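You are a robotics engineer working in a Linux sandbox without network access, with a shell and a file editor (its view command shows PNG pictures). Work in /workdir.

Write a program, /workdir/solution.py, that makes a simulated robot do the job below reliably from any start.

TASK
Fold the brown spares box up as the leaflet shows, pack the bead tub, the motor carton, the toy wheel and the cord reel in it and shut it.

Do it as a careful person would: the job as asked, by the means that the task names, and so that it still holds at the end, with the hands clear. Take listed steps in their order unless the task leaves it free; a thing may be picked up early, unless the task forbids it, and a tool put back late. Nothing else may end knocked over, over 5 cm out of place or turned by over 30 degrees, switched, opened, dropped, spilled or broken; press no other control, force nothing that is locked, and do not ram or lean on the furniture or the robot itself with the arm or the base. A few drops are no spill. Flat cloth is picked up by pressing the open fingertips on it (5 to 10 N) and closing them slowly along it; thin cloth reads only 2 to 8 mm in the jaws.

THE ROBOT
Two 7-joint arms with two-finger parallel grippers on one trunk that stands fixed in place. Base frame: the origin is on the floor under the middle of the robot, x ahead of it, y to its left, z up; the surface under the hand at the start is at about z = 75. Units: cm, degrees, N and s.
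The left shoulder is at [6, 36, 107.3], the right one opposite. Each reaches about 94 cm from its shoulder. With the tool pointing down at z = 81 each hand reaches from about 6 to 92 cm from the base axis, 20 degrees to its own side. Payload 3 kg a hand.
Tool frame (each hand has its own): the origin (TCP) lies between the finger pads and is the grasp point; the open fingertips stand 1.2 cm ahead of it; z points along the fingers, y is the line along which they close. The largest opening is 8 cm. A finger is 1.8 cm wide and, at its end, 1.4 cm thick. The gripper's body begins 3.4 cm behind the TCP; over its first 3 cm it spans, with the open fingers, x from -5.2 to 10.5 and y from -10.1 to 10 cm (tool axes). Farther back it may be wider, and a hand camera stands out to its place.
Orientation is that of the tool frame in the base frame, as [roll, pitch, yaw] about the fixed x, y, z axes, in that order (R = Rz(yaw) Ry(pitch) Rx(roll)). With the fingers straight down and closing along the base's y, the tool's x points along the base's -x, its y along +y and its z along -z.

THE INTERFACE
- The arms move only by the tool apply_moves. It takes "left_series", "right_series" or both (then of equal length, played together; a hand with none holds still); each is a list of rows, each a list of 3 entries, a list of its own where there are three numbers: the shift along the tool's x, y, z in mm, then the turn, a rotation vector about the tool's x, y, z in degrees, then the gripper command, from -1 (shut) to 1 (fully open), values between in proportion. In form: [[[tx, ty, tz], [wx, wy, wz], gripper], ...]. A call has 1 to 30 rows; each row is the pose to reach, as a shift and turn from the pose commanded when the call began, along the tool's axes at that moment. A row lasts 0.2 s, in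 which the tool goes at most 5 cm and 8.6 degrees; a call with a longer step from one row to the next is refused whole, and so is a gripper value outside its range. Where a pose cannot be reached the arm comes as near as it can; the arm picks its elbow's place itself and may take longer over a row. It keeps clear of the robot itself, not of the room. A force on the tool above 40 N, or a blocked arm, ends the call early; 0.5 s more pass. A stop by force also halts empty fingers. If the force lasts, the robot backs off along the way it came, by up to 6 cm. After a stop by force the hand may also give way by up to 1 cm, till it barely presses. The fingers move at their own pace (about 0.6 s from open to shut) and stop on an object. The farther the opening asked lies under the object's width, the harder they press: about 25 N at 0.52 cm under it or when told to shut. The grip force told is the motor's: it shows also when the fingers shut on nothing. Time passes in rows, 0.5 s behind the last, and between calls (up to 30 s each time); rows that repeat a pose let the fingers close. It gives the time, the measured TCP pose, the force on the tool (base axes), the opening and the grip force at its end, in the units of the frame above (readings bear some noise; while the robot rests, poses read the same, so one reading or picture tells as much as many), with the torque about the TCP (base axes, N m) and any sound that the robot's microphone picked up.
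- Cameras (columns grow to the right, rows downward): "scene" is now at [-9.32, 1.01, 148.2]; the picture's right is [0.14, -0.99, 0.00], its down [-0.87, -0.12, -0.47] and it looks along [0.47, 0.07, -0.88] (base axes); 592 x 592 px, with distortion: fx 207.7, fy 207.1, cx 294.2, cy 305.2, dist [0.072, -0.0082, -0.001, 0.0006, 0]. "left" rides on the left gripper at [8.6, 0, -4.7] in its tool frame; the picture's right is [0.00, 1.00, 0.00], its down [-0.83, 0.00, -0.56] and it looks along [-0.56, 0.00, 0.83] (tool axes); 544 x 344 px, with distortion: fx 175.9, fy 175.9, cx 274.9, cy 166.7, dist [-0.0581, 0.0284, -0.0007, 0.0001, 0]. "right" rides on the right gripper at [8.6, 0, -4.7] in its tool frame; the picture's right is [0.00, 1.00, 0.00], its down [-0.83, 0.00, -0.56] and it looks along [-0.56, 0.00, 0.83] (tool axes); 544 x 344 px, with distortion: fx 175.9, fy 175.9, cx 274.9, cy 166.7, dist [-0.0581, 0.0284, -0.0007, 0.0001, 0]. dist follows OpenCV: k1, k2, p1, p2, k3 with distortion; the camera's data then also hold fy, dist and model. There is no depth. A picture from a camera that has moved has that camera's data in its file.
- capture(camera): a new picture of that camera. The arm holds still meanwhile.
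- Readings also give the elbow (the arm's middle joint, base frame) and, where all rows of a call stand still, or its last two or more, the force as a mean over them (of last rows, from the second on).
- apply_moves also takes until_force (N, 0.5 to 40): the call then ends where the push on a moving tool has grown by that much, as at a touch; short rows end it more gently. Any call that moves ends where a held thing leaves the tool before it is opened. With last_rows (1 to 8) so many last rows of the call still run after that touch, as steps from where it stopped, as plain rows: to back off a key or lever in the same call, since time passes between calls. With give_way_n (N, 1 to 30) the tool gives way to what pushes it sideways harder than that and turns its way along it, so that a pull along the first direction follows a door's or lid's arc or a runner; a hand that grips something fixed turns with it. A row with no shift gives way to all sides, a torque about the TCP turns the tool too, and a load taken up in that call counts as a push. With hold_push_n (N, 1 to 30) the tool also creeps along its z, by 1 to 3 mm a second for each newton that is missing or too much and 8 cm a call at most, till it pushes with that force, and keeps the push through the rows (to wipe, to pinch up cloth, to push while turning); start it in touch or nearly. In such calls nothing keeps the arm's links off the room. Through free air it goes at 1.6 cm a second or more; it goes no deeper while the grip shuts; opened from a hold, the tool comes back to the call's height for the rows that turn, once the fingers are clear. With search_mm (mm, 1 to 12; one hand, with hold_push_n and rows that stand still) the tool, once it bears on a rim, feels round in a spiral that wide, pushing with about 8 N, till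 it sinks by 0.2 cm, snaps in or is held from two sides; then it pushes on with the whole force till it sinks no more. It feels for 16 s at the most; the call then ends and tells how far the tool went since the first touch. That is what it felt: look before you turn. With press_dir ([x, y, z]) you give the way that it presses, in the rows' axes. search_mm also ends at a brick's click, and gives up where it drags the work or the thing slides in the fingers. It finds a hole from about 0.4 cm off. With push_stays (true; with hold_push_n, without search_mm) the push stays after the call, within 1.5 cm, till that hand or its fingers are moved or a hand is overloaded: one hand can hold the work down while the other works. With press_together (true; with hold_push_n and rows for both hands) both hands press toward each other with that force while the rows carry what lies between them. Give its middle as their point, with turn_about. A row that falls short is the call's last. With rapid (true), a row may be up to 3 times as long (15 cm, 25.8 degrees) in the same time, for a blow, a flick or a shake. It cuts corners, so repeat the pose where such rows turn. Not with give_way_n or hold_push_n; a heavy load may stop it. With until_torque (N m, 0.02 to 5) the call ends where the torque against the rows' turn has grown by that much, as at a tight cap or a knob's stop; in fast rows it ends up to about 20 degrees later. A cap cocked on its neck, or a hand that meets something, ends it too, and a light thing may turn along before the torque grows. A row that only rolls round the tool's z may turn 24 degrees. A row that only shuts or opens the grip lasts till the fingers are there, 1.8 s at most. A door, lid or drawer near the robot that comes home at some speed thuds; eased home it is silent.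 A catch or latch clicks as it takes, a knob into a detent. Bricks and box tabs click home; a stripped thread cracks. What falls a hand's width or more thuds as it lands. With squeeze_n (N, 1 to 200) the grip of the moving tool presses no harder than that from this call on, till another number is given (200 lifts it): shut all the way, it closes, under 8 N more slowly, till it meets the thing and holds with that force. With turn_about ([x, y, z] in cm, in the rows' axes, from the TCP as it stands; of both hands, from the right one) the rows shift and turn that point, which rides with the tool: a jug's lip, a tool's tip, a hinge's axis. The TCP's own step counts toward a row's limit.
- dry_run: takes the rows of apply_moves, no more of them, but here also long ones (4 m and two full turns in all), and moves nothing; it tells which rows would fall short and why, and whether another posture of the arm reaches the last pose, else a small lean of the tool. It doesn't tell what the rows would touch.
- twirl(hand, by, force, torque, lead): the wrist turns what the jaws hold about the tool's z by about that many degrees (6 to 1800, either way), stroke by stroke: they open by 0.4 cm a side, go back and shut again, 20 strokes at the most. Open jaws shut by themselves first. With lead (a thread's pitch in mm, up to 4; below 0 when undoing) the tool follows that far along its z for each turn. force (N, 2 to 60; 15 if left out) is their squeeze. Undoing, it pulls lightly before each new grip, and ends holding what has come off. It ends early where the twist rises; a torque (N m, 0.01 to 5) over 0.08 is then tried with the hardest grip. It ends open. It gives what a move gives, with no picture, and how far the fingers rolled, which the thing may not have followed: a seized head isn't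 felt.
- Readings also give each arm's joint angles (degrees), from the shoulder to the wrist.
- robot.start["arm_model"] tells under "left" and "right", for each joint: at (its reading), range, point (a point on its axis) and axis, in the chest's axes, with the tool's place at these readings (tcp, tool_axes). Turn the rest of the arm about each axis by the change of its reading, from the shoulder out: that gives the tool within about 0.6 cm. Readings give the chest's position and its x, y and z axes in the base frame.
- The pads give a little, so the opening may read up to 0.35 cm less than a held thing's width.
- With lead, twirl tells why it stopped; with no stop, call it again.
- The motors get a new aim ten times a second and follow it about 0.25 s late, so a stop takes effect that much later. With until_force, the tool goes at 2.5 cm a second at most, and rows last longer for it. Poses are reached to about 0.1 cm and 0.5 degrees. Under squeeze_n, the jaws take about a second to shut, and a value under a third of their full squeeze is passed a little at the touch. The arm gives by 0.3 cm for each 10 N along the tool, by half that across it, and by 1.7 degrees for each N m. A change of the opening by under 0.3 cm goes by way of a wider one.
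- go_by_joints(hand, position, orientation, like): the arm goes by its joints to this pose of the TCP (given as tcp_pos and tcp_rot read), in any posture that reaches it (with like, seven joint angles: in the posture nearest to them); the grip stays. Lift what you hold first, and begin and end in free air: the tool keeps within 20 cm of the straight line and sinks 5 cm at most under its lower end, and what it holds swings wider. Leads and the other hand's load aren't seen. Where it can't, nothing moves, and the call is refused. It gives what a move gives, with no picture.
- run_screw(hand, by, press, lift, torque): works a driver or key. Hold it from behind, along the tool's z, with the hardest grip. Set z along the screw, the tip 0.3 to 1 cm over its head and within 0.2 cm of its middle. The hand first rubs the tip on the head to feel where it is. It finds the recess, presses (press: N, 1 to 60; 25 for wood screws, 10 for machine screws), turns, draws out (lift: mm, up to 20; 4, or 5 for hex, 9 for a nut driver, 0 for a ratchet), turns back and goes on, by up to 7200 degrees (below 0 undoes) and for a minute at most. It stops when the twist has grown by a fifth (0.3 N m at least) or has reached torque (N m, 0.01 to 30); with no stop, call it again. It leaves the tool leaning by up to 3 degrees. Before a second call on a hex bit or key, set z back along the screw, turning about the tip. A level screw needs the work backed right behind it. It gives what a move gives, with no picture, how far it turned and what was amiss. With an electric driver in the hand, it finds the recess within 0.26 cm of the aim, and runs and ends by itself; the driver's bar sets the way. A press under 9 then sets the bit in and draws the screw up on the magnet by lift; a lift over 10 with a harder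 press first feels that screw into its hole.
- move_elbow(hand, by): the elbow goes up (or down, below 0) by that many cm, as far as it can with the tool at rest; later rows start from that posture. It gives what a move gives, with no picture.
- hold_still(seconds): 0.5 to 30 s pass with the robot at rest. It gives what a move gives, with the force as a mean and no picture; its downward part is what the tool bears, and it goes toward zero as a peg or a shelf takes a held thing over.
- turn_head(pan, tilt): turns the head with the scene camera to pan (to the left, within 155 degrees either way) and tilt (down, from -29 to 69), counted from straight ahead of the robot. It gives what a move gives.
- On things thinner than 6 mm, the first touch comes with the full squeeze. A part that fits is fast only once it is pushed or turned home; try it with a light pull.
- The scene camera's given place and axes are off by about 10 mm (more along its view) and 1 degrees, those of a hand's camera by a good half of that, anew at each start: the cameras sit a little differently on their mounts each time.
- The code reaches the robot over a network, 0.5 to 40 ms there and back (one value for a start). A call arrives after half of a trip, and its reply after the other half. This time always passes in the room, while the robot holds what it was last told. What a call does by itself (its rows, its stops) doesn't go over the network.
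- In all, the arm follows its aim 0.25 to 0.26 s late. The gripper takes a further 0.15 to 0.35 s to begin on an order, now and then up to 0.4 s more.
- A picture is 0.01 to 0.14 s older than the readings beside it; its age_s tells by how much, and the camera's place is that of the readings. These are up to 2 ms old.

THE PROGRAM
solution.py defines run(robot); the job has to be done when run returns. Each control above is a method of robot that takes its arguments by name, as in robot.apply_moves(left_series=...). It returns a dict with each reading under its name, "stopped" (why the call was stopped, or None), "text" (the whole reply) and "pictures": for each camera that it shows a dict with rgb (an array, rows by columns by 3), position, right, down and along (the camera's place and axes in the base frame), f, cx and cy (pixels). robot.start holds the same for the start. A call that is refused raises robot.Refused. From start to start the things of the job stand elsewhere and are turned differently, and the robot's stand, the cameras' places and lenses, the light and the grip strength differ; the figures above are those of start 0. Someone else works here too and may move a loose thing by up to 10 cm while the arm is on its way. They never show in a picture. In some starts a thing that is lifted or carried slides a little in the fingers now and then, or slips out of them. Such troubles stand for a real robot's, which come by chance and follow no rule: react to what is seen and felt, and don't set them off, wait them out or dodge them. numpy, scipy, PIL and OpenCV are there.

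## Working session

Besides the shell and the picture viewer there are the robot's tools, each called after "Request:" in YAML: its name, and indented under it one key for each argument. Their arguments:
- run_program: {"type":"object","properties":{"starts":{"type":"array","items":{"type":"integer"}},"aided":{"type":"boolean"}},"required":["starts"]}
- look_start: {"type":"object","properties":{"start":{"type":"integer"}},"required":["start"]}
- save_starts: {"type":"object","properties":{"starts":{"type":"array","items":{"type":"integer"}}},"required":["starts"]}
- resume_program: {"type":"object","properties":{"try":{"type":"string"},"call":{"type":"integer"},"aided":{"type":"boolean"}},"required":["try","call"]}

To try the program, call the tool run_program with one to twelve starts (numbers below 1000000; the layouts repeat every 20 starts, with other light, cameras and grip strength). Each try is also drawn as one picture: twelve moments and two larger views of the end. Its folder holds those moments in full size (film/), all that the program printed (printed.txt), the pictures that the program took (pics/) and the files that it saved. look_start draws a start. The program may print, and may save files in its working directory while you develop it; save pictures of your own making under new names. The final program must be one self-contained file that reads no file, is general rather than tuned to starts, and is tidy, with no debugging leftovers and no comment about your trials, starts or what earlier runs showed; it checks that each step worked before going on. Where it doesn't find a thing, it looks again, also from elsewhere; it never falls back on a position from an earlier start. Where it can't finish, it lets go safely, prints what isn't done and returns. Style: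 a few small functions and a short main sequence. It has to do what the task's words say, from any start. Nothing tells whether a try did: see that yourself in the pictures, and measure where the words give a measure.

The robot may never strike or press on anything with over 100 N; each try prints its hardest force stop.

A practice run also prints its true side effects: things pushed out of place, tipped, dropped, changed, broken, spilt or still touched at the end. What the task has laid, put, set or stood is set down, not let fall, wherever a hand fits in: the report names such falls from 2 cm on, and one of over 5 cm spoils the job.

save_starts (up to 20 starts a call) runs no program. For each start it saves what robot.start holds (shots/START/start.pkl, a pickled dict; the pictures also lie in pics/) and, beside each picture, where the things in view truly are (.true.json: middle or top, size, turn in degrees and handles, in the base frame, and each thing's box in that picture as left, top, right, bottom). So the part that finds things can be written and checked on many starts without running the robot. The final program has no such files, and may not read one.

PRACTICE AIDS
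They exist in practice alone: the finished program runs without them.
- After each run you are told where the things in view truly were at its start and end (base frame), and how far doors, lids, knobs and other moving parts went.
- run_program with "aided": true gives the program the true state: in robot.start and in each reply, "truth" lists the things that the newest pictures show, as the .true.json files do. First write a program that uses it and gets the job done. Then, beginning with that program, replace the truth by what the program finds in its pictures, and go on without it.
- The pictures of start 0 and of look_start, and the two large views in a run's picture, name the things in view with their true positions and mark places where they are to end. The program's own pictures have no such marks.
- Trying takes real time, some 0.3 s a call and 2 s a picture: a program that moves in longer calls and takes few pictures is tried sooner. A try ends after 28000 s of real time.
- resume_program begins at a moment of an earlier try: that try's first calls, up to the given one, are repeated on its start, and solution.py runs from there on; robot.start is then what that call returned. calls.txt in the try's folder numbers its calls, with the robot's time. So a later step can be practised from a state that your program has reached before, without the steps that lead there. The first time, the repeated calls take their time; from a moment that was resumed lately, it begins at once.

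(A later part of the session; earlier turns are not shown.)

```bash
cd /workdir && cat src/f_pack.py src/g_main.py src/c_things.py; cat dbg.py; cat lg.sh
```

```text
# ---------------------------------------------------------------- packing

PLACES = {'motor carton': (3.7, -3.2), 'toy wheel': (-3.1, -3.3),
          'bead tub': (3.1, 2.8), 'cord reel': (-3.4, 2.8)}
GRASP = 2.05


def find_things(arms, names):
    """{name: place} on the bench, looking from farther places for those not seen at once."""
    things = {}
    for ahead, apart in ((4, 24), (14, 40), (-4, 36), (6, 52)):
        views = overlook(arms, (arms.bench_edge + ahead, 0), 37, apart)
        seen = {name: spot(views, name) for name in names if name not in things}
        things |= {name: place for name, place in seen.items() if place is not None}
        if len(things) == len(names):
            return things
    raise Stuck('not found: ' + ', '.join(name for name in names if name not in things))


def above(place, z, yaw=None, lean=0, opening=None):
    """Fingers down over a place; at yaw 0 they close along y, with no yaw the hand keeps its axes."""
    axes = None if yaw is None else rot(UP, yaw) @ rot(V, lean) @ frame(-UP, -U)
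    return vec(*place[:2], BENCH + z), axes, opening


def lean_at(place):
    """Close under a shoulder the elbow cannot fold enough, so the hand leans outward there."""
    return np.interp(np.hypot(place[0] - 6, abs(place[1]) - 36), (25, 35), (25, 0))


def distance(point, start, end):
    """From a point to a stretch, on the bench."""
    way = end[:2] - start[:2]
    share = np.clip((point[:2] - start[:2]) @ way / (way @ way + 1e-9), 0, 1)
    return np.linalg.norm(start[:2] + share * way - point[:2])


def grasp_yaw(name, things):
    """Across the carton's short side; for a round thing, wherever the fingers have room."""
    place = things[name]
    if name == 'motor carton':
        return (place[2] + 90) % 180 - 90

    def room(yaw):
        jaws = 4.5 * vec(-sin(yaw), cos(yaw))
        return min([7] + [distance(things[other], place[:2] - jaws, place[:2] + jaws)
                          for other in things if other != name])

    return max((0, 30, -30, 60, -60, 85), key=room)


def hover(arms, hand, name, things):
    """Find the thing from above, close in, and look once more that it still lies there."""
    arms.rise(16, [hand])
    arms.go(hand, above(things[name][:2] + (6, 0), 16, 0, lean_at(things[name]), 8))
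    place = spot(arms.look([hand]), name)
    if place is None or np.linalg.norm((place - things[name])[:2]) > 3:
        return False
    things[name] = place
    arms.go(hand, above(place, 6.5, grasp_yaw(name, things), lean_at(place), THINGS[name][3] + 2.2))
    view, = arms.look([hand])
    top = vec(*place[:2], BENCH + THINGS[name][2]) + np.mgrid[-1:1:5j, -1:1:5j, 0:1].reshape(3, -1).T
    return np.mean(likeness(view, name, view.project(top)) > 0.55) > 0.3


def holds(arms, hand, name):
    return -0.9 < arms.width(hand) - THINGS[name][3] < 0.4


def pick_up(arms, hand, name, things):
    """Grip the thing where it stands. False if it is not between the fingers."""
    if not hover(arms, hand, name, things):
        return False
    if not arms.go(hand, above(things[name], GRASP), until_force=4):
        arms.grip(hand, 0)
        if holds(arms, hand, name):
            return True
    arms.grip(hand, THINGS[name][3] + 2.2)
    return False


def release(arms, hand, name):
    """Open, wipe the fingers down past the thing, and look that it has not risen with them."""
    for _ in range(3):
        arms.grip(hand, THINGS[name][3] + 0.7)
        arms.go(hand, *[moved(arms.aim[hand], z * UP) for z in (-0.35, -0.35, 0)], speed=2)
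        arms.shift(hand, 3.5 * UP, speed=6)
        (point, axes), (view,) = arms.pose(hand), arms.look([hand])
        top = point + (THINGS[name][2] - GRASP) * UP - 0.7 * axes[:, 0]
        if likeness(view, name, view.project(top[None])) < 0.7:
            return
        arms.shift(hand, -3.5 * UP, speed=3)
    raise Stuck(f'the {name} clings to a finger')


def set_down(arms, hand, name, path):
    """Carry the thing along the path, then lower it till it stands, unless it got away."""
    *way, last = path
    arms.go(hand, *way, moved(last, 1.6 * UP), speed=16, load=True)
    if holds(arms, hand, name):
        arms.go(hand, moved(last, -0.2 * UP), speed=1.5, until_force=2.5)
        release(arms, hand, name)
    arms.rise(10, [hand])


def lift(name, things, goal):
    """How high to carry a thing across the bench: no higher than the other things ask."""
    clear = all(distance(things[other], things[name], goal) > 8.5 for other in things if other != name)
    return 1.6 if clear else 4.4


def way_aside(arms, name, things, in_the_way=lambda place: False):
    """To the nearest free place at the thing's own side of the bench."""
    start, first = things[name][:2], max(arms.bench_edge + 7, 43)
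    places = [vec(first + x, np.sign(start[1]) * y) for x in range(0, 17, 2) for y in (49, 53, 57)]
    free = [place for place in places if not in_the_way(place) and all(
        np.linalg.norm(place - things[other][:2]) > 9 for other in things if other != name)]
    expect(free, f'there is no room to put the {name} aside')
    place = min(free, key=lambda place: np.linalg.norm(place - start) + abs(place[1]))
    z = GRASP + lift(name, things, place)
    return [above(start, z), above(place, z), above(place, GRASP)]


def way_into(box, name, things):
    """Over the nearer side wall, high enough for a thing that has slid down in the fingers."""
    (u, v), side = PLACES[name], np.sign(things[name][1]) * box.side
    over = lambda u, v, z: above(box.point(u, v, 0), GRASP + z, box.yaw + 90 * box.side)
    z = lift(name, things, box.point(20 * side, -3, 0))
    return [above(things[name], GRASP + z), over(20 * side, -3, z), over(15.5 * side, -3, 7.6),
            over(u, -3, 7.6), over(u, v, 6.5), over(u, v, CARD)]


def hand_for(place):
    return 'left' if place[1] > 0 else 'right'


def clear_bench(arms, box):
    """Move the things aside where they lie in the way of the blank or of the folding hands."""
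    swept = [box.toward(at_edge(arms, box), k) for k in span(0, 1, 0.1)]

    def in_the_way(place):
        places = [blank.local(vec(*place[:2], BENCH)) for blank in swept]
        return abs(place[1]) < 46 or any(abs(u) < 19 and -24 < v < 38 for u, v, _ in places)

    for _ in range(10):
        things = find_things(arms, THINGS)
        todo = [name for name in things if in_the_way(things[name])]
        if not todo:
            return
        name = max(todo, key=lambda name: abs(things[name][1]))
        hand = hand_for(things[name])
        if pick_up(arms, hand, name, things):
            set_down(arms, hand, name, way_aside(arms, name, things, in_the_way))
    raise Stuck('the things could not be put aside')


def in_tray(box, place):
    return place is not None and abs(box.local(vec(*place[:2], BENCH))).max() < 7.5


def pack(arms, box):
    """Put in one thing after another till all are seen in the tray."""
    for _ in range(12):
        box, views = locate(arms, box)
        unseen = [name for name in PLACES if not in_tray(box, spot(views, name, CARD))]
        things = find_things(arms, unseen) if unseen else {}
        todo = [name for name in unseen if not in_tray(box, things[name])]
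        if not todo:
            return box
        name, hand = todo[0], hand_for(things[todo[0]])
        if pick_up(arms, hand, name, things):
            upright = lean_at(things[name]) < 1
            set_down(arms, hand, name,
                     way_into(box, name, things) if upright else way_aside(arms, name, things))
    raise Stuck('still outside: ' + ', '.join(todo))


# ---------------------------------------------------------------- the job

# Each step, the crease angles that it leaves once the card has sprung back, and their tolerance.
STEPS = [
    (clear_bench, {}, 0),
    (start_far_crease, {('side', -1): 13}, 8),
    (raise_near_side, {('side', 1): 86}, 8),
    (raise_far_side, {('side', -1): 85}, 10),
    (fold_front_ears, {('ear', 1, -1): 88, ('ear', -1, -1): 88}, 15),
    (fold_back_ears, {('ear', 1, 1): 88, ('ear', -1, 1): 88}, 15),
    (raise_front, {'front': 42}, 12),
    (roll_front, {'front': 90, 'top': 80, 'inner': 100}, 12),
    (raise_back, {'back': 41, 'lid': 7}, 10),
    (fold_flap, {'flap': 54}, 30),
    (turn_lid_to_robot, {}, 0),
    (fold_wings, {('wing', 1): 98, ('wing', -1): 98}, 12),
    (pack, {}, 0),
    (turn_lid_aside, {}, 0),
    (shut_lid, {'back': 88, 'lid': 91, 'flap': 88}, 6)]


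def inspect(arms, box, folds):
    """The box as it is seen to be after a step that should have left these crease angles."""
    found, views = locate(arms, box.folded(folds), folds)
    unmoved = {name: box.folds[name] for name in folds
               if not borne_out(views, found, name, box.folds[name])}
    return locate(arms, found.folded(unmoved), folds)[0] if unmoved else found


def perform(arms, box, step, folds, tolerance):
    """Do a step, look whether it took and repeat it if not. Returns the box as it then is."""
    for _ in range(3):
        try:
            box = inspect(arms, step(arms, box) or box, folds)
            expect(all(abs(box.folds[name] - folds[name]) < tolerance for name in folds),
                   'the card did not stay as it was folded')
            return box
        except Stuck as stuck:
            trouble = stuck
            let_go(arms)
            box = inspect(arms, box, folds)
    raise trouble


def run(robot):
    arms, todo = Arms(robot), list(STEPS)
    try:
        box = survey(arms)
        while todo:
            box = perform(arms, box, *todo[0])
            todo.pop(0)
    except (Stuck, robot.Refused) as trouble:
        with suppress(robot.Refused):
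            let_go(arms)
        names = [step.__name__.replace('_', ' ') for step, _, _ in todo]
        print(f'Stopped because {trouble}. Not done:', ', '.join(names))


# name: tint of its top (red over green, red over blue), that patch's sides, height, width in the jaws
THINGS = {
    'bead tub': ((0.18, -0.7), (4.6, 4.6), 2.6, 4.6),
    'motor carton': ((-0.48, -1.0), (4.0, 5.6), 2.6, 4.0),
    'toy wheel': ((0.2, 1.4), (2.6, 2.8), 2.0, 5.4),
    'cord reel': ((0.8, 0.84), (3.8, 3.8), 2.6, 3.8)}


def likeness(view, name, pixels):
    """How strongly the pixels have the colour of the thing's top: about 1, and 0 for other hues."""
    tint = THINGS[name][0]
    seen = sample(np.dstack([view.red_green, view.red_blue]), pixels) / np.dot(tint, tint)
    return seen @ tint * (abs(seen @ (tint[1], -tint[0])) < 0.25)


def spot(views, name, base=0.0, step=0.15):
    """A thing's (x, y, direction of its long side) by the colour of its top, or None."""
    _, sides, height, _ = THINGS[name]
    grid = np.mgrid[15:95:step, -80:80:step, 0:1][..., 0].transpose(1, 2, 0)
    found = []
    for view in views:
        pixels = view.project(grid + (BENCH + base + height) * UP)
        seen = likeness(view, name, pixels)
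        for blob in cv2.findContours(np.uint8(seen > 0.55), cv2.RETR_EXTERNAL, cv2.CHAIN_APPROX_NONE)[0]:
            left, top, width, length = cv2.boundingRect(blob)
            if seen[top:top + length, left:left + width].max() < 0.75:
                continue
            corners = cv2.boxPoints(cv2.minAreaRect(blob))[:, ::-1] * step + grid[0, 0, :2]
            short, long = sorted(np.diff(corners[:3], axis=0), key=np.linalg.norm)
            misfit = abs(np.log((np.linalg.norm([short, long], axis=1) + step) / sides)).sum()
            if misfit < 0.8 and view.shows(pixels[blob[:, 0, 1], blob[:, 0, 0]], 3).all():
                found.append((misfit, *corners.mean(0), np.degrees(np.arctan2(*long[::-1]))))
    return vec(min(found)[1:]) if found else None


def find_edge(views):
    """The x of the bench's front edge, along which runs a pale yellow strip."""
    grid = np.mgrid[15:55:0.1, -50:50:0.5, 0:1][..., 0].transpose(1, 2, 0) + BENCH * UP
    yellow = []
    for view in views:
        pixels = view.project(grid)
        hidden = (sample(view.brown, pixels) > 0.3) | ~view.shows(pixels, 3)
        yellow.append(np.ma.array(sample(view.red_blue - 2.5 * view.red_green, pixels), mask=hidden))
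    profile = np.ma.median(np.ma.hstack(yellow), axis=1).filled(0)
    strip = np.minimum(*[np.correlate(profile, np.repeat(weights, [8, 24, 8]))
                         for weights in ([-1 / 8, 1 / 24, 0], [0, 1 / 24, -1 / 8])])
    expect(strip.max() > 0.025, 'the edge of the bench was not found')
    return grid[np.argmax(strip) + 8, 0, 0]

# ======== debugging wrapper (not part of the final program)
import sys, time, pickle, base64
np.set_printoptions(precision=1,suppress=True,linewidth=220)
SHORT={'left side':'LS','right side':'RS','left front ear':'LFE','right front ear':'RFE','left back ear':'LBE','right back ear':'RBE','front wall':'FW','wall top':'WT','inner wall':'IW','back wall':'BW','lid':'LID','left lid wing':'LW','right lid wing':'RW','lid flap':'FL'}
class Log:
    def __init__(s,robot): s.r=robot; s.start=robot.start; s.Refused=robot.Refused; s.n=0; s.T={}; s.box=None; s.last={}; s.shown={}; s.take(robot.start)
    def take(s,r):
        s.last={**s.last,**r}
        for t in r.get('truth',[]) or []: s.T[t['name'].replace('brown spares box ','')]=t
    def state(s):
        out={}
        for n,t in s.T.items():
            if n in SHORT: out[SHORT[n]]=f"{t['now']:.1f}" if n=='wall top' and t['now']>60 else f"{t['now']:.0f}"
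            elif n=='brown spares box': out['box']=f"{t['centre']},{t['yaw']:.0f},{t['tilt']}".replace(' ','')
            elif n=='leaflet': out['LEAF']=str(t['centre'][:2]).replace(' ','')
            elif n in THINGS: out[n.split()[1]]=f"{t['centre']},{t['tilt']}".replace(' ','')
        new=' '.join(f'{k}={v}' for k,v in sorted(out.items()) if s.shown.get(k)!=v and not (v.lstrip('-').isdigit() and k in s.shown and abs(float(v)-float(s.shown[k]))<2))
        for kv in new.split(): s.shown[kv.split('=')[0]]=kv.split('=')[1]
        return new
    def __getattr__(s,name):
        def call(**kw):
            f=sys._getframe(1)
            while f.f_code.co_name in ('move','go','shift','grip','wait','look','rise','<lambda>','<listcomp>','hold_down'): f=f.f_back
            r=getattr(s.r,name)(**kw); s.n+=1; s.take(r); L=s.last
            hands=[h for h in HANDS if h+'_series' in kw or kw.get('hand')==h]
            info=' '.join(f"{h[0].upper()}{(s.box.local(vec(L[h+'_tcp_pos'])) if s.box else vec(L[h+'_tcp_pos']))}f{np.linalg.norm(L[h+'_ft_force']):.0f}w{L[h+'_width']:.2f}" for h in hands)
            heard=r['text'].partition('heard:')[2].partition('\n')[0]
            line=f"{s.n} {f.f_code.co_name}:{f.f_lineno} {name[:3]} {' '.join(info.split())} {s.state()} {'HEARD'+heard if heard else ''} {'STOP '+r['stopped'][:110 if 'limit' not in r['stopped'] else 330] if r.get('stopped') else ''}"
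            if JOINTS: line+=' '+' '.join(str(np.round(L[h+'_joint angles']).astype(int).tolist()).replace(' ','') for h in hands)
            s.lines.append(line)
            if ('STOP' in line and 'as was asked' not in line and not ('left the tool' in line and 'set_down' not in line)) or (heard and 'click' not in heard): print(line)
            return r
        return call
    lines=[]
JOINTS=True
_fit,_locate,_survey,_spot=fit,locate,survey,spot
def fit(*a,**k):
    r=_fit(*a,**k); LOG.share=r[1]; return r
def report(tag,box,arms):
    t=LOG.T.get('brown spares box'); LOG.box=box
    err=vec(box.x-t['centre'][0],box.y-t['centre'][1],(box.yaw-t['yaw']+90)%180-90) if t else ''
    m={'FW':'front','WT':'top','IW':'inner','BW':'back','LID':'lid','FL':'flap'}
    for c,s in (('R',box.side),('L',-box.side)): m|={c+'S':('side',s),c+'W':('wing',s),c+'FE':('ear',s,-1),c+'BE':('ear',s,1)}
    tr={SHORT[n]:t['now'] for n,t in LOG.T.items() if n in SHORT}
    ch=' '.join(f"{k}{box.folds[v]:.0f}"+(f"/{tr[k]:.0f}" if k in tr else '') for k,v in m.items() if (k in tr and abs(tr[k]-box.folds[v])>5) or abs(box.folds[v]-LOG.__dict__.get('prev',{}).get(v,0))>8)
    LOG.prev=box.folds
    line=f"{LOG.n} {tag} {vec(box.x,box.y,box.yaw)} e{err} sh{LOG.share:.2f} {ch}"; LOG.lines.append('## '+line)
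    if VERBOSE: print(line)
    LOG.lines.append('@@ %d '%LOG.n+base64.b64encode(pickle.dumps((box.x,box.y,box.yaw,box.side,box.folds,arms.tints,arms.mounts,arms.bench_edge))).decode())
def locate(arms,*a,**k):
    r=_locate(arms,*a,**k); report('at',r[0],arms); LOG.views=r[1]; return r
def survey(arms):
    r=_survey(arms); report(f'edge {arms.bench_edge:.1f}',r,arms); return r
def spot(views,name,*a,**k):
    p=_spot(views,name,*a,**k); t=LOG.T.get(name)
    LOG.lines.append(f"## spot {name} {p} err {np.array2string(vec(*(p[:2]-t['centre'][:2]),(p[2]-t['yaw']+90)%180-90),precision=2) if t and p is not None else ''}"); return p
_Stuck_init=Stuck.__init__
def _init(s,m): _Stuck_init(s,m); LOG.lines.append('!! '+m); print(LOG.n,'!!',m)
Stuck.__init__=_init
_arr=Arms.check_arrival
def check_arrival(self,hand,exact):
    want=self.aim[hand]
    try: _arr(self,hand,exact)
    except Stuck:
        print('  short',want[0]-self.aim[hand][0],np.degrees(Rotation.from_matrix(want[1].T@self.aim[hand][1]).magnitude()).round(),LOG.lines[-2],[l for l in self.readings['text'].split('\n') if not l.startswith(('left','right','chest','head','t:'))])
        LOG.r.apply_moves(**{hand+'_series':[[[0,0,0],[0,0,0],self.aim[hand][2]/4-1]]}) if 0 else 0
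        print('  ',LOG.r.dry_run(**{hand+'_series':[[[0,0,0],[0,0,0],1],[[0,0,.1],[0,0,0],1]]})['text'],LOG.r.dry_run(**{hand+'_series':[self.relative(hand,want)]})['text'],self.readings['left_elbow'],self.readings['right_elbow']); raise
Arms.check_arrival=check_arrival
def votes_of(views,box,name,former):
    votes=[]
    for view in views:
        now,before=(silhouette(view,b,1) for b in (box,box.folded({name:former})))
        votes.extend(((view.brown>0.5)==now)[now!=before])
    return f"{name}:{len(votes)}/{np.mean(votes) if votes else -1:.2f}".replace(' ','').replace("'",'')
_borne,_perform,_likeness=borne_out,perform,likeness
def borne_out(views,box,name,former):
    LOG.lines.append('## vote+ '+votes_of(views,box,name,former)); return _borne(views,box,name,former)
def perform(arms,box,step,folds,tol):
    LOG.lines.append(f'## STEP {step.__name__} from {LOG.n}')
    if 'views' in LOG.__dict__:
        for name in folds: LOG.lines.append('## vote- '+votes_of(LOG.views,box.folded(folds),name,box.folds[name]))
    return _perform(arms,box,step,folds,tol)
def likeness(view,name,pixels):
    r=_likeness(view,name,pixels)
    if r.size<99: LOG.lines.append(f'## cling {name} {r[0]:.2f}' if r.size==1 else f'## there {name} {np.mean(r>0.55):.2f}')
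    return r
_run=run
def restore(arms):
    x,y,yaw,side,folds,arms.tints,arms.mounts,arms.bench_edge=pickle.loads(base64.b64decode(STATE)); LOG.box=Box(x,y,yaw,side,folds); LOG.prev=folds; LOG.n=CALL
    return LOG.box
def run(robot):
    global LOG
    LOG=Log(robot)
    try: _run(LOG)
    finally: open('log.txt','w').write('\n'.join(LOG.lines)+'\n')
VERBOSE=True
#!/bin/bash
# lg.sh RUN [from [to]] : the log without the looking calls
grep -v '^@@' /workdir/runs/$1*/log.txt | grep -v " overlook:\| station:" | awk -v a=${2:-0} -v b=${3:-9999} '{n=($1=="##"||$1=="!!")?n:$1} n>=a&&n<=b' | sed 's/ app / /; s/STOP stopped in/STOP/; s/the force on the tool changed by as.*/touch/; s/  */ /g' | cut -c1-${W:-210}
```

```bash
cd /workdir && cat src/b_vision.py; diff <(sed -n 1,2000p runs/088_start127/solution.py | sed '/^# ---- debug/,$d') <(cat src/*.py) | head -150
```

```text
# ---------------------------------------------------------------- seeing

class View:
    """A hand camera's picture, with its colours relative to the bench."""

    def __init__(self, picture, hand, bench_tint=None):
        self.hand, self.picture = hand, picture
        self.rgb = picture['rgb'].astype(np.float32)
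        self.mount = np.zeros(6)
        logs = np.log(cv2.GaussianBlur(self.rgb, (0, 0), 0.8) + 4)
        tint = logs[..., :1] - logs[..., 1:]
        if bench_tint is None:
            grid = np.mgrid[48:72:1, 0:45:1, 0:1].reshape(3, -1).T * (1, HANDS[hand], 1)
            pixels = self.project(grid + BENCH * UP)
            light = sample(logs, pixels).sum(-1)
            bench_tint = np.median(sample(tint, pixels)[light > np.percentile(light, 70)], axis=0)
        self.bench_tint = bench_tint
        self.red_green, self.red_blue = np.moveaxis(tint - bench_tint, -1, 0)
        self.brown = (np.clip((self.red_blue - 0.1) / 0.12, 0, 1) * (self.red_blue < 0.7)
                      * np.clip((self.red_green - 0.02) / 0.04, 0, 1))

    def project(self, points, mount=None):
        """Pixels of base-frame points; mount is the camera's shift and turn on its bracket."""
        p, mount = self.picture, self.mount if mount is None else mount
        local = (points - p['position']) @ vec(p['right'], p['down'], p['along']).T - mount[:3]
        local = local @ Rotation.from_rotvec(mount[3:], degrees=True).as_matrix()
        x, y = np.moveaxis(np.clip(local[..., :2] / np.maximum(local[..., 2:], 1), -2, 2), -1, 0)
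        k1, k2, p1, p2, k3 = p['dist']
        r = x * x + y * y
        gain = 1 + r * (k1 + r * (k2 + r * k3))
        return np.stack([p['cx'] + p['f'] * (x * gain + 2 * p1 * x * y + p2 * (r + 2 * x * x)),
                         p['cy'] + p['fy'] * (y * gain + p1 * (r + 2 * y * y) + 2 * p2 * x * y)], -1)

    def shows(self, pixels, margin=0):
        size = vec(self.brown.shape[::-1])
        return np.all((pixels > margin) & (pixels < size - 1 - margin), axis=-1)


def sample(image, pixels):
    rows = pixels.astype(np.float32).reshape(len(pixels), -1, 2)
    values = cv2.remap(image, rows, None, cv2.INTER_LINEAR)
    return values.reshape(pixels.shape[:-1] + image.shape[2:])


def rim_points(outline, step=0.8):
    """Points along a panel's edges on both faces, each followed by one a little farther on."""
    corners = np.column_stack([outline, np.zeros(len(outline))])
    pairs = []
    for a, b in zip(corners, np.roll(corners, -1, axis=0)):
        count = int(np.linalg.norm(b - a) / step) + 1
        pairs += [[a + (b - a) * (i + k) / count + z * UP for k in (0.5, 0.6)]
                  for z in (0, CARD) for i in range(count)]
    return np.reshape(pairs, (-1, 3))


def face_points(outline, step=1.5):
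    grid = np.mgrid[-13.5:14:step, -19:34:step].reshape(2, -1).T
    inside = [cv2.pointPolygonTest(np.float32(outline), tuple(p), False) > 0 for p in grid]
    return np.column_stack([grid, np.full(len(grid), CARD / 2)])[inside]


RIMS = {name: rim_points(panel[3]) for name, panel in PANELS.items()}
FACES = {name: face_points(panel[3]) for name, panel in PANELS.items()}


def silhouette(view, box, zoom=3):
    """Mask of the modelled box in a view, enlarged by zoom."""
    mask = np.zeros(np.multiply(view.brown.shape, zoom), np.uint8)
    for name, (axes, shift) in box.panel_frames().items():
        corners = np.pad(PANELS[name][3], ((0, 0), (0, 1)))
        points = np.vstack([corners, corners + CARD * UP, RIMS[name]]) @ axes.T + shift
        hull = cv2.convexHull(np.round(view.project(points) * zoom).astype(np.int32))
        cv2.fillConvexPoly(mask, hull, 1)
    return mask


def contour(view, box):
    """Indices, pixels and outward normals of the rim points that lie on the silhouette."""
    pixels, onward = view.project(box.place(RIMS)).reshape(-1, 2, 2).transpose(1, 0, 2)
    along = onward - pixels
    normals = along[:, ::-1] * (1, -1) / (np.linalg.norm(along, axis=1, keepdims=True) + 1e-9)
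    mask = silhouette(view, box).astype(np.float32)
    covered = lambda *steps: np.mean([sample(mask, 3 * (pixels + k * normals)) for k in steps], 0)
    normals[covered(1, 3) > covered(-1, -3)] *= -1
    free = (covered(0.6, 2, 4) < 0.1) & (covered(-1, -3) > 0.9) & view.shows(pixels, 6)
    return np.flatnonzero(free), pixels[free], normals[free]


def card_edges(view, box, reach):
    """Where the card really ends near the modelled contour: indices, pixels, normals."""
    index, pixels, normals = contour(view, box)
    if not len(index):
        return index, pixels, normals
    ray = lambda start, steps: start[:, None] + normals[:, None] * steps[:, None]
    steps = np.arange(-reach - 3.0, reach + 4)
    brown = sample(view.brown, ray(pixels, steps))
    drop = cv2.filter2D(brown, -1, np.float32([[1, 1, 1, 0, -1, -1, -1]]) / 3)[:, 3:-3]
    best = np.argmax(drop - 0.01 * abs(steps[3:-3]), axis=1)
    pixels = pixels + normals * steps[3 + best, None]
    colours = sample(view.rgb, ray(pixels, np.arange(-3, 3.1, 0.5)))
    inside, outside = colours[:, :2].mean(1, keepdims=True), colours[:, -2:].mean(1, keepdims=True)
    contrast = np.sum((inside - outside) ** 2, -1) + 1
    card = np.clip(np.sum((colours - outside) * (inside - outside), -1) / contrast, 0, 1)
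    pixels = pixels + normals * (card.sum(1, keepdims=True) / 2 - 3.25)
    good = (drop.max(1) > 0.5) & view.shows(pixels, 4) & (outside.sum((1, 2)) > inside.sum((1, 2)))
    return index[good], pixels[good], normals[good]


def search(views, box, reach, step, turns):
    """The place near the box's supposed one at which it covers most brown."""
    shifts = np.mgrid[-reach:reach + 0.1:step, -reach:reach + 0.1:step, 0:1].reshape(3, -1).T
    scores = []
    for turn in turns:
        points = box.at(box.x, box.y, box.yaw + turn).place(FACES)[::3] + shifts[:, None]
        brown = np.max([sample(view.brown, view.project(points)) for view in views], axis=0)
        scores.append(brown.mean(1) - 0.004 * np.linalg.norm(shifts, axis=1) / step)
    turn, shift = np.unravel_index(np.argmax(scores), np.shape(scores))
    return box.at(*(box.origin + shifts[shift])[:2], box.yaw + turns[turn])


def fit(views, box, loose=None, calibrate=False):
    """Fit the box's place, its loose creases {name: doubt} and, if asked, the camera mounts.

    Returns the box and the share of its contour that agrees with the pictures.
    """
    loose = loose or {}
    start = vec([box.x, box.y, box.yaw] + [box.folds[name] for name in loose] + [0] * 12 * calibrate)
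    doubt = vec([3, 3, 10] + list(loose.values()) + [0.5] * 12 * calibrate)

    def unpack(values):
        mounts = dict(zip(HANDS, values[-12:].reshape(2, 6))) if calibrate else {}
        return box.at(*values[:3]).folded(dict(zip(loose, values[3:]))), mounts

    def misfit(values):
        trial, mounts = unpack(values)
        rims = trial.place(RIMS)[::2]
        return np.concatenate([
            np.sum((view.project(rims[index], mounts.get(view.hand)) - pixels) * normals, 1)
            for view, (index, pixels, normals) in zip(views, edges)])

    values = start
    for reach in (14, 10, 6, 4, 3):
        edges = [card_edges(view, unpack(values)[0], reach) for view in views]
        soften = lambda e: np.sign(e) * np.sqrt(np.log1p((e * 4 / reach) ** 2)) * reach / 4
        values = least_squares(lambda v: np.append(soften(misfit(v)), (v - start) / doubt),
                               values, x_scale=doubt, max_nfev=6).x
        for view in views:
            view.mount = unpack(values)[1].get(view.hand, view.mount)
    found = unpack(values)[0]
    expected = sum(len(contour(view, found)[0]) for view in views)
    return found, np.sum(abs(misfit(values)) < 1.5) / max(expected, 50)


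def borne_out(views, box, name, former):
    """False if the pictures show that panel at its former angle rather than as the box has it."""
    votes = []
    for view in views:
        now, before = (silhouette(view, b, 1) for b in (box, box.folded({name: former})))
        votes.extend(((view.brown > 0.5) == now)[now != before])
    return abs(box.folds[name] - former) < 25 or len(votes) < 30 or np.mean(votes) > 0.6


def find_blank(views, side):
    """The flat blank, anywhere on the bench before the robot, supposing its lid to that side."""
    rough = search(views, Box(56, 0, 0, side), 27, 3, np.arange(-90, 91, 10))
    return search(views, rough, 3, 1, np.arange(-8, 9, 4))


578,579c578,579
<         return {hand: [place.tool((0, v, z + 1.1), -UP, U, 4)]
<                 for hand, v in ((box.front_hand, -9), (box.lid_hand, 16))}
---
>         return {hand: [fingertips(place, (0, 10 + 11 * end, z - 0.1), end * V, 0, 1, 2)]
>                 for hand, end in ((box.front_hand, -1), (box.lid_hand, 1))}
746d745
<     seated = lambda: arms.heard.count('click') >= 2
752a752,753
>             if arms.heard.count('click') >= 2:
>                 return arms.grip(hand, 3)
754,758c755
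<             if seated():
<                 break
<         arms.go(hand, seat(2.6), speed=3)
<         if seated():
<             return arms.grip(hand, 3)
---
>         arms.go(hand, seat(2.7), speed=3)
783,784c780,781
< def front_wall(box, z=3.4, opening=None, pitch=0):
<     """The grip on the finished front wall, with the tray pitched about that wall's foot."""
---
> def front_wall(box, z=1.85, opening=None, pitch=0):
>     """The hand astride the finished front wall, with the tray pitched about that wall's foot."""
789,792c786,792
< def grasp_front_wall(arms, box):
<     arms.go(box.front_hand, front_wall(box, 11, 3.5), front_wall(box), speed=15)
<     arms.grip(box.front_hand, 0, 10)
<     expect_card(arms, box.front_hand, 'front wall')
---
> def hold_front_wall(arms, box):
>     """The palm presses on the wall and the fingers only flank it: a pinch would lift the tabs out."""
>     hand = box.front_hand
>     arms.go(hand, front_wall(box, 11, 3.5), front_wall(box, 2.9), speed=15)
>     arms.go(hand, front_wall(box), speed=1.5)
>     arms.grip(hand, 1.1)
>     expect(arms.force(hand)[2] > 4, 'the front wall is not under the palm')
801c801
<     grasp_front_wall(arms, box)
---
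>     hold_front_wall(arms, box)
827c827
<     grasp_front_wall(arms, box)
---
>     hold_front_wall(arms, box)
1175,1272d1174
< 
< # ======== debugging wrapper (not part of the final program)
< import sys, time, pickle, base64
< np.set_printoptions(precision=1,suppress=True,linewidth=220)
< SHORT={'left side':'LS','right side':'RS','left front ear':'LFE','right front ear':'RFE','left back ear':'LBE','right back ear':'RBE','front wall':'FW','wall top':'WT','inner wall':'IW','back wall':'BW','lid':'LID','left lid wing':'LW','right lid wing':'RW','lid flap':'FL'}
< class Log:
<     def __init__(s,robot): s.r=robot; s.start=robot.start; s.Refused=robot.Refused; s.n=0; s.T={}; s.box=None; s.last={}; s.shown={}; s.take(robot.start)
<     def take(s,r):
<         s.last={**s.last,**r}
<         for t in r.get('truth',[]) or []: s.T[t['name'].replace('brown spares box ','')]=t
<     def state(s):
<         out={}
<         for n,t in s.T.items():
<             if n in SHORT: out[SHORT[n]]=f"{t['now']:.0f}"
<             elif n=='brown spares box': out['box']=f"{t['centre']},{t['yaw']:.0f},{t['tilt']}".replace(' ','')
<             elif n=='leaflet': out['LEAF']=str(t['centre'][:2]).replace(' ','')
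<             elif n in THINGS: out[n.split()[1]]=f"{t['centre']},{t['tilt']}".replace(' ','')
<         new=' '.join(f'{k}={v}' for k,v in sorted(out.items()) if s.shown.get(k)!=v and not (v.lstrip('-').isdigit() and k in s.shown and abs(int(v)-int(s.shown[k]))<2))
<         for kv in new.split(): s.shown[kv.split('=')[0]]=kv.split('=')[1]
<         return new
<     def __getattr__(s,name):
<         def call(**kw):
<             f=sys._getframe(1)
<             while f.f_code.co_name in ('move','go','shift','grip','wait','look','rise','<lambda>','<listcomp>','hold_down'): f=f.f_back
<             r=getattr(s.r,name)(**kw); s.n+=1; s.take(r); L=s.last
<             hands=[h for h in HANDS if h+'_series' in kw or kw.get('hand')==h]
<             info=' '.join(f"{h[0].upper()}{(s.box.local(vec(L[h+'_tcp_pos'])) if s.box else vec(L[h+'_tcp_pos']))}f{np.linalg.norm(L[h+'_ft_force']):.0f}w{L[h+'_width']:.2f}" for h in hands)
<             heard=r['text'].partition('heard:')[2].partition('\n')[0]
<             line=f"{s.n} {f.f_code.co_name}:{f.f_lineno} {name[:3]} {' '.join(info.split())} {s.state()} {'HEARD'+heard if heard else ''} {'STOP '+r['stopped'][:110] if r.get('stopped') else ''}"
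<             if JOINTS: line+=' '+' '.join(str(np.round(L[h+'_joint angles']).astype(int).tolist()).replace(' ','') for h in hands)
<             s.lines.append(line)
<             if ('STOP' in line and 'as was asked' not in line and not ('left the tool' in line and 'set_down' not in line)) or (heard and 'click' not in heard): print(line)
<             return r
<         return call
<     lines=[]
< JOINTS=True
< _fit,_locate,_survey,_spot=fit,locate,survey,spot
< def fit(*a,**k):
<     r=_fit(*a,**k); LOG.share=r[1]; return r
< def report(tag,box,arms):
<     t=LOG.T.get('brown spares box'); LOG.box=box
<     err=vec(box.x-t['centre'][0],box.y-t['centre'][1],(box.yaw-t['yaw']+90)%180-90) if t else ''
<     m={'FW':'front','WT':'top','IW':'inner','BW':'back','LID':'lid','FL':'flap'}
<     for c,s in (('R',box.side),('L',-box.side)): m|={c+'S':('side',s),c+'W':('wing',s),c+'FE':('ear',s,-1),c+'BE':('ear',s,1)}
<     tr={SHORT[n]:t['now'] for n,t in LOG.T.items() if n in SHORT}
<     ch=' '.join(f"{k}{box.folds[v]:.0f}"+(f"/{tr[k]:.0f}" if k in tr else '') for k,v in m.items() if (k in tr and abs(tr[k]-box.folds[v])>5) or abs(box.folds[v]-LOG.__dict__.get('prev',{}).get(v,0))>8)
<     LOG.prev=box.folds
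<     line=f"{LOG.n} {tag} {vec(box.x,box.y,box.yaw)} e{err} sh{LOG.share:.2f} {ch}"; LOG.lines.append('## '+line)
<     if VERBOSE: print(line)
<     LOG.lines.append('@@ %d '%LOG.n+base64.b64encode(pickle.dumps((box.x,box.y,box.yaw,box.side,box.folds,arms.tints,arms.mounts,arms.bench_edge))).decode())
< def locate(arms,*a,**k):
<     r=_locate(arms,*a,**k); report('at',r[0],arms); LOG.views=r[1]; return r
< def survey(arms):
<     r=_survey(arms); report(f'edge {arms.bench_edge:.1f}',r,arms); return r
< def spot(views,name,*a,**k):
<     p=_spot(views,name,*a,**k); t=LOG.T.get(name)
<     LOG.lines.append(f"## spot {name} {p} err {np.array2string(vec(*(p[:2]-t['centre'][:2]),(p[2]-t['yaw']+90)%180-90),precision=2) if t and p is not None else ''}"); return p
< _Stuck_init=Stuck.__init__
< def _init(s,m): _Stuck_init(s,m); LOG.lines.append('!! '+m); print(LOG.n,'!!',m)
< Stuck.__init__=_init
< _arr=Arms.check_arrival
< def check_arrival(self,hand,exact):
<     want=self.aim[hand]
<     try: _arr(self,hand,exact)
<     except Stuck:
<         print('  short',want[0]-self.aim[hand][0],np.degrees(Rotation.from_matrix(want[1].T@self.aim[hand][1]).magnitude()).round(),LOG.lines[-2],[l for l in self.readings['text'].split('\n') if not l.startswith(('left','right','chest','head','t:'))])
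<         LOG.r.apply_moves(**{hand+'_series':[[[0,0,0],[0,0,0],self.aim[hand][2]/4-1]]}) if 0 else 0
<         print('  ',LOG.r.dry_run(**{hand+'_series':[[[0,0,0],[0,0,0],1],[[0,0,.1],[0,0,0],1]]})['text'],LOG.r.dry_run(**{hand+'_series':[self.relative(hand,want)]})['text'],self.readings['left_elbow'],self.readings['right_elbow']); raise
< Arms.check_arrival=check_arrival
< def votes_of(views,box,name,former):
<     votes=[]
<     for view in views:
<         now,before=(silhouette(view,b,1) for b in (box,box.folded({name:former})))
<         votes.extend(((view.brown>0.5)==now)[now!=before])
<     return f"{name}:{len(votes)}/{np.mean(votes) if votes else -1:.2f}".replace(' ','').replace("'",'')
< _borne,_perform,_likeness=borne_out,perform,likeness
< def borne_out(views,box,name,former):
<     LOG.lines.append('## vote+ '+votes_of(views,box,name,former)); return _borne(views,box,name,former)
< def perform(arms,box,step,folds,tol):
<     LOG.lines.append(f'## STEP {step.__name__} from {LOG.n}')
<     if 'views' in LOG.__dict__:
<         for name in folds: LOG.lines.append('## vote- '+votes_of(LOG.views,box.folded(folds),name,box.folds[name]))
<     return _perform(arms,box,step,folds,tol)
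< def likeness(view,name,pixels):
<     r=_likeness(view,name,pixels)
<     if r.size<99: LOG.lines.append(f'## cling {name} {r[0]:.2f}' if r.size==1 else f'## there {name} {np.mean(r>0.55):.2f}')
<     return r
< _run=run
< def restore(arms):
<     x,y,yaw,side,folds,arms.tints,arms.mounts,arms.bench_edge=pickle.loads(base64.b64decode(STATE)); LOG.box=Box(x,y,yaw,side,folds); LOG.prev=folds; LOG.n=CALL
<     return LOG.box
< def run(robot):
<     global LOG
<     LOG=Log(robot)
<     try: _run(LOG)
<     finally: open('log.txt','w').write('\n'.join(LOG.lines)+'\n')
< VERBOSE=True
< VERBOSE=False
```

```bash
cd /workdir && for s in 138 134; do echo == $s; grep -n "lay_at_edge" runs/091_start$s/log.txt | cut -c1-420 | head -22; done; echo; W=250 ./lg.sh 091_start120 278 330 | head -60
```

```text
== 138
120:88 lay_at_edge:590 app L[-0.1 -1. 15.1]f1w1.95 R[ 0. 21. 15.1]f1w1.98    [1,23,18,115,-10,43,-112] [34,15,9,126,-4,39,3]
121:89 lay_at_edge:591 app L[-0. -1.1 2.1]f1w1.95 R[ 0. 21.1 2.1]f1w1.98    [4,38,14,113,-17,30,-108] [36,32,6,124,-8,24,6]
122:90 lay_at_edge:592 app L[-0.1 -1. 1.5]f7w1.97 R[-0. 21. 1.5]f5w1.99    [5,39,14,113,-17,30,-107] [36,33,6,124,-8,23,7]
123:91 lay_at_edge:593 app L[-0.1 -1. 1.5]f6w1.97 R[-0. 21. 1.5]f5w1.99    [5,39,14,113,-17,30,-107] [36,33,6,124,-8,23,7]
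124:92 lay_at_edge:595 app L[-0.3 0.6 1.5]f5w1.97 R[-2.9 22.4 1.5]f7w1.96 box=[61.7,14.8,75.1],135,0   [8,38,12,114,-16,29,-100] [32,32,7,127,-10,21,-2]
125:93 lay_at_edge:595 app L[-0.6 2.2 1.5]f7w1.98 R[-5.8 23.6 1.5]f7w1.96 box=[61.2,13.7,75.1],138,0   [10,38,11,115,-15,28,-92] [27,31,8,129,-12,20,-11]
126:94 lay_at_edge:595 app L[-0.9 3.8 1.5]f8w1.96 R[-8.7 24.4 1.5]f9w1.97 box=[60.6,12.5,75.1],141,0   [13,37,10,116,-13,27,-85] [22,31,10,130,-14,20,-20]
127:95 lay_at_edge:595 app L[-1.3 5.4 1.5]f10w1.95 R[-11.4 24.9 1.5]f9w1.96 box=[60.0,11.3,75.1],145,0   [16,37,9,117,-12,27,-78] [18,31,11,130,-16,21,-28]
128:96 lay_at_edge:595 app L[-1.7 7.1 1.5]f7w1.95 R[-14. 25.3 1.5]f7w1.96 box=[59.4,10.2,75.1],149,0   [18,36,8,118,-10,26,-70] [13,31,12,129,-17,21,-37]
129:97 lay_at_edge:595 app L[-1.9 7.9 1.5]f3w1.95 R[-15.2 25.4 1.5]f4w1.97 box=[59.2,9.7,75.1],150,0  STOP stopped in row 3 (right hand): the force on the tool passed its limit at 40 N (the readings are from after the stop); the commanded pose is now the measured one [20,36,7,118,-10,26,-67] [12,31,13,129,-18,22,-40]
145:109 lay_at_edge:590 app L[ 0.1 -1.1 15.2]f1w2.05 R[ 0. 21.1 15.1]f0w1.99    [6,22,20,116,-11,43,-88] [27,9,5,135,-2,36,-26]
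146:110 lay_at_edge:591 app L[ 0.1 -1.1 2.2]f1w2.05 R[ 0. 21. 2.2]f1w1.99    [10,38,15,114,-18,30,-83] [28,28,4,133,-6,19,-24]
147:111 lay_at_edge:592 app L[-0.1 -1. 1.5]f4w2.05 R[ 0. 21.1 1.5]f10w1.99 box=[59.7,9.7,75.1],150,0   [10,39,14,114,-18,29,-82] [28,29,4,133,-6,19,-24]
148:112 lay_at_edge:593 app L[-0.1 -1. 1.5]f5w2.05 R[ 0. 21.1 1.5]f10w1.99    [10,39,14,114,-18,29,-82] [28,29,4,133,-6,19,-24]
149:113 lay_at_edge:595 app L[ 0.3 -0.4 1.5]f2w2.01 R[-1.2 21.6 1.5]f8w2.00 box=[59.4,9.3,75.1],152,0   [12,38,13,115,-18,29,-78] [25,29,4,133,-7,18,-29]
150:114 lay_at_edge:595 app L[0.5 0.4 1.5]f9w2.02 R[-2.7 22.2 1.5]f7w2.01 box=[59.0,8.7,75.1],154,0   [13,38,13,115,-17,28,-74] [23,29,5,132,-8,19,-34]
151:115 lay_at_edge:595 app L[0.8 1. 1.5]f7w2.01 R[-4. 22.6 1.5]f9w2.05 box=[58.7,8.3,75.1],156,0   [14,38,12,116,-16,28,-69] [20,30,6,132,-9,19,-39]
152:116 lay_at_edge:595 app L[1.1 1.8 1.5]f9w2.02 R[-5.3 22.9 1.5]f10w2.01 box=[58.4,7.9,75.1],159,0   [16,37,11,117,-15,27,-65] [18,30,7,130,-10,20,-44]
153:117 lay_at_edge:595 app L[1.3 2.5 1.5]f9w1.98 R[-6.6 23. 1.5]f11w2.01 box=[58.2,7.4,75.1],161,0   [17,37,10,117,-14,27,-60] [16,31,8,129,-11,21,-49]
154:118 lay_at_edge:595 app L[1.5 3.3 1.5]f8w1.97 R[-7.9 23.1 1.5]f11w2.04 box=[57.8,7.0,75.1],164,0   [19,36,10,118,-13,26,-56] [14,32,9,128,-12,22,-53]
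155:119 lay_at_edge:595 app L[1.8 4.1 1.5]f12w1.97 R[-9.1 23.1 1.5]f9w2.03 box=[57.4,6.5,75.1],167,0   [20,36,9,119,-12,26,-52] [12,32,10,126,-13,22,-58]
156:120 lay_at_edge:596 app L[1.9 4.2 1.6]f0w2.02 R[-9.1 23.1 1.7]f1w2.01 box=[57.3,6.4,75.2],167,0   [20,36,9,119,-12,26,-52] [12,32,10,126,-13,23,-58]
== 134
137:99 lay_at_edge:590 app L[ 0.1 -1. 15. ]f1w1.97 R[-0. 21.1 15.1]f1w1.99    [15,15,14,128,-6,38,-104] [15,-1,28,149,0,32,0]
138:100 lay_at_edge:591 app L[ 0.2 -1. 2.1]f1w1.97 R[ 0. 21.2 2.3]f1w1.99    [18,32,10,126,-13,23,-98] [22,22,16,146,-27,14,20]
139:101 lay_at_edge:592 app L[ 0. -1. 1.5]f9w1.97 R[-0. 21.1 1.5]f6w2.00    [18,33,9,125,-13,23,-98] [23,24,15,145,-28,13,20]
140:102 lay_at_edge:593 app L[ 0. -1. 1.5]f9w1.97 R[-0. 21.1 1.5]f6w2.00    [18,33,9,125,-13,23,-98] [23,24,15,145,-28,13,20]
141:103 lay_at_edge:595 app L[ 0.5 -0.1 1.5]f7w1.97 R[-1.9 21.8 1.5]f8w1.95 box=[52.8,8.4,75.1],136,0   [20,32,8,127,-12,22,-92] [19,24,16,146,-30,12,13]
142:104 lay_at_edge:595 app L[1. 0.9 1.5]f8w1.95 R[-3.9 22.4 1.5]f6w1.97 box=[52.4,8.0,75.1],139,0   [23,31,7,129,-10,20,-85] [15,23,17,147,-32,12,5]
143:105 lay_at_edge:595 app L[1.3 1.6 1.5]f2w1.95 R[-4.9 22.7 1.5]f2w1.98 box=[51.9,7.8,75.1],140,0  STOP stopped in row 2 (right hand): the force on the tool passed its limit at 40 N (the readings are from after the stop); the commanded pose is now the measured one [25,30,5,130,-7,20,-83] [13,23,17,147,-33,12,0]
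159:117 lay_at_edge:590 app L[-0.1 -1. 15.1]f1w2.02 R[ 0. 21. 15.]f1w2.02    [17,14,14,129,-5,38,-96] [10,-3,30,151,3,31,-12]
160:118 lay_at_edge:591 app L[ 0.1 -1. 2.1]f2w2.02 R[-0.1 20.9 2.2]f0w2.02    [20,31,9,127,-13,23,-90] [19,22,16,148,-27,13,9]
161:119 lay_at_edge:592 app L[ 0. -1. 1.5]f7w2.01 R[-0. 21. 1.5]f4w2.01    [20,32,9,127,-13,22,-90] [20,23,14,147,-28,12,10]
162:120 lay_at_edge:593 app L[ 0. -1. 1.5]f6w2.01 R[-0. 21. 1.5]f4w2.01    [20,32,9,127,-13,22,-90] [20,23,14,147,-28,12,10]
163:121 lay_at_edge:595 app L[ 0.5 -0.5 1.5]f6w1.98 R[-1.4 21.6 1.5]f9w2.02 box=[51.5,7.7,75.1],143,0   [22,31,8,128,-12,21,-85] [17,23,15,148,-30,11,4]
164:122 lay_at_edge:595 app L[1. 0.3 1.5]f11w2.01 R[-3.1 22.1 1.5]f10w2.00 box=[51.1,7.3,75.1],145,0   [23,30,7,130,-10,20,-79] [13,23,16,148,-31,12,-3]
165:123 lay_at_edge:595 app L[1.7 1.1 1.5]f9w1.97 R[-4.5 22.3 1.5]f14w1.99 box=[50.6,7.2,75.1],148,0   [25,30,6,131,-9,19,-74] [10,23,17,147,-33,12,-9]
166:124 lay_at_edge:595 app L[2.2 1.9 1.5]f9w1.97 R[-6.1 22.4 1.5]f15w2.02 box=[50.1,6.9,75.1],152,0   [27,29,5,132,-8,19,-68] [7,24,18,146,-34,13,-16]
167:125 lay_at_edge:595 app L[2.8 2.7 1.5]f9w1.97 R[-7.5 22.3 1.5]f11w1.96 box=[49.5,6.7,75.1],156,0   [29,28,4,134,-6,18,-62] [4,24,20,145,-35,14,-23]
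168:126 lay_at_edge:595 app L[3.3 3.5 1.5]f8w1.97 R[-8.8 22. 1.5]f11w1.96 box=[49.1,6.5,75.1],159,0   [31,28,3,135,-5,17,-57] [1,25,21,144,-36,15,-29]
169:127 lay_at_edge:595 app L[3.6 4. 1.5]f2w2.02 R[-9.8 21.7 1.5]f1w2.01 box=[48.7,6.3,75.1],161,0  STOP stopped in row 2 (right hand): the force on the tool passed its limit at 40 N (the readings are from after the stop); the commanded pose is now the measured one [32,28,2,136,-4,17,-53] [-1,26,22,143,-36,16,-34]
185:139 lay_at_edge:590 app L[-0.1 -1. 15. ]f1w2.01 R[ 0. 21. 15.]f1w2.01    [14,11,20,134,-6,36,-71] [11,-3,21,152,2,32,-41]
186:140 lay_at_edge:591 app L[ 0.2 -1.1 2.1]f0w2.01 R[ 0.2 21. 2.1]f1w2.01    [19,29,12,132,-18,20,-62] [17,21,11,149,-20,11,-24]
187:141 lay_at_edge:592 app L[ 0.1 -1.1 1.5]f5w2.01 R[ 0.1 21. 1.5]f6w2.02 box=[48.7,6.3,75.1],161,0   [19,30,12,132,-18,20,-62] [18,22,10,149,-21,10,-24]
188:142 lay_at_edge:593 app L[ 0.1 -1.1 1.5]f4w2.01 R[ 0.1 21. 1.5]f5w2.02    [19,30,12,132,-18,20,-62] [18,22,10,149,-21,10,-24]

278 roll_front:775 L[-0.1 -7.6 6. ]f4w4.27 FW=90 IW=94 LFE=90 RFE=90 WT=10 [31,18,0,142,58,18,-22]
279 roll_front:775 L[-0.1 -7.4 3.9]f15w1.58 IW=125 WT=39 box=[48.3,5.8,75.2],-177,0 [54,24,-21,140,26,19,13]
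280 roll_front:776 R[ 0.1 21.6 4.2]f1w7.96 IW=123 WT=47 box=[48.3,5.9,75.2],-177,0 [7,22,18,142,32,14,-101]
281 seat_tabs:748 L[-0.1 -7.9 3.2]f15w0.86 IW=121 WT=59 [52,24,-20,140,27,19,12]
282 seat_tabs:751 L[-0.2 -7.9 3. ]f28w0.90 box=[48.3,5.9,75.1],-177,0 [54,25,-22,139,25,20,14]
283 seat_tabs:751 L[-0.2 -7.9 2.9]f29w0.96 IW=119 WT=60.3 [57,26,-24,139,23,20,16]
284 seat_tabs:751 L[-0.2 -7.8 2.5]f3w1.09 IW=117 WT=62.3 STOP row 2 (left hand): the force on the tool passed its limit at 40 N (the readings are from after the stop); the commanded pose is now the measured one [59,27,-26,138,20,21,19]
!! a hand met something
```

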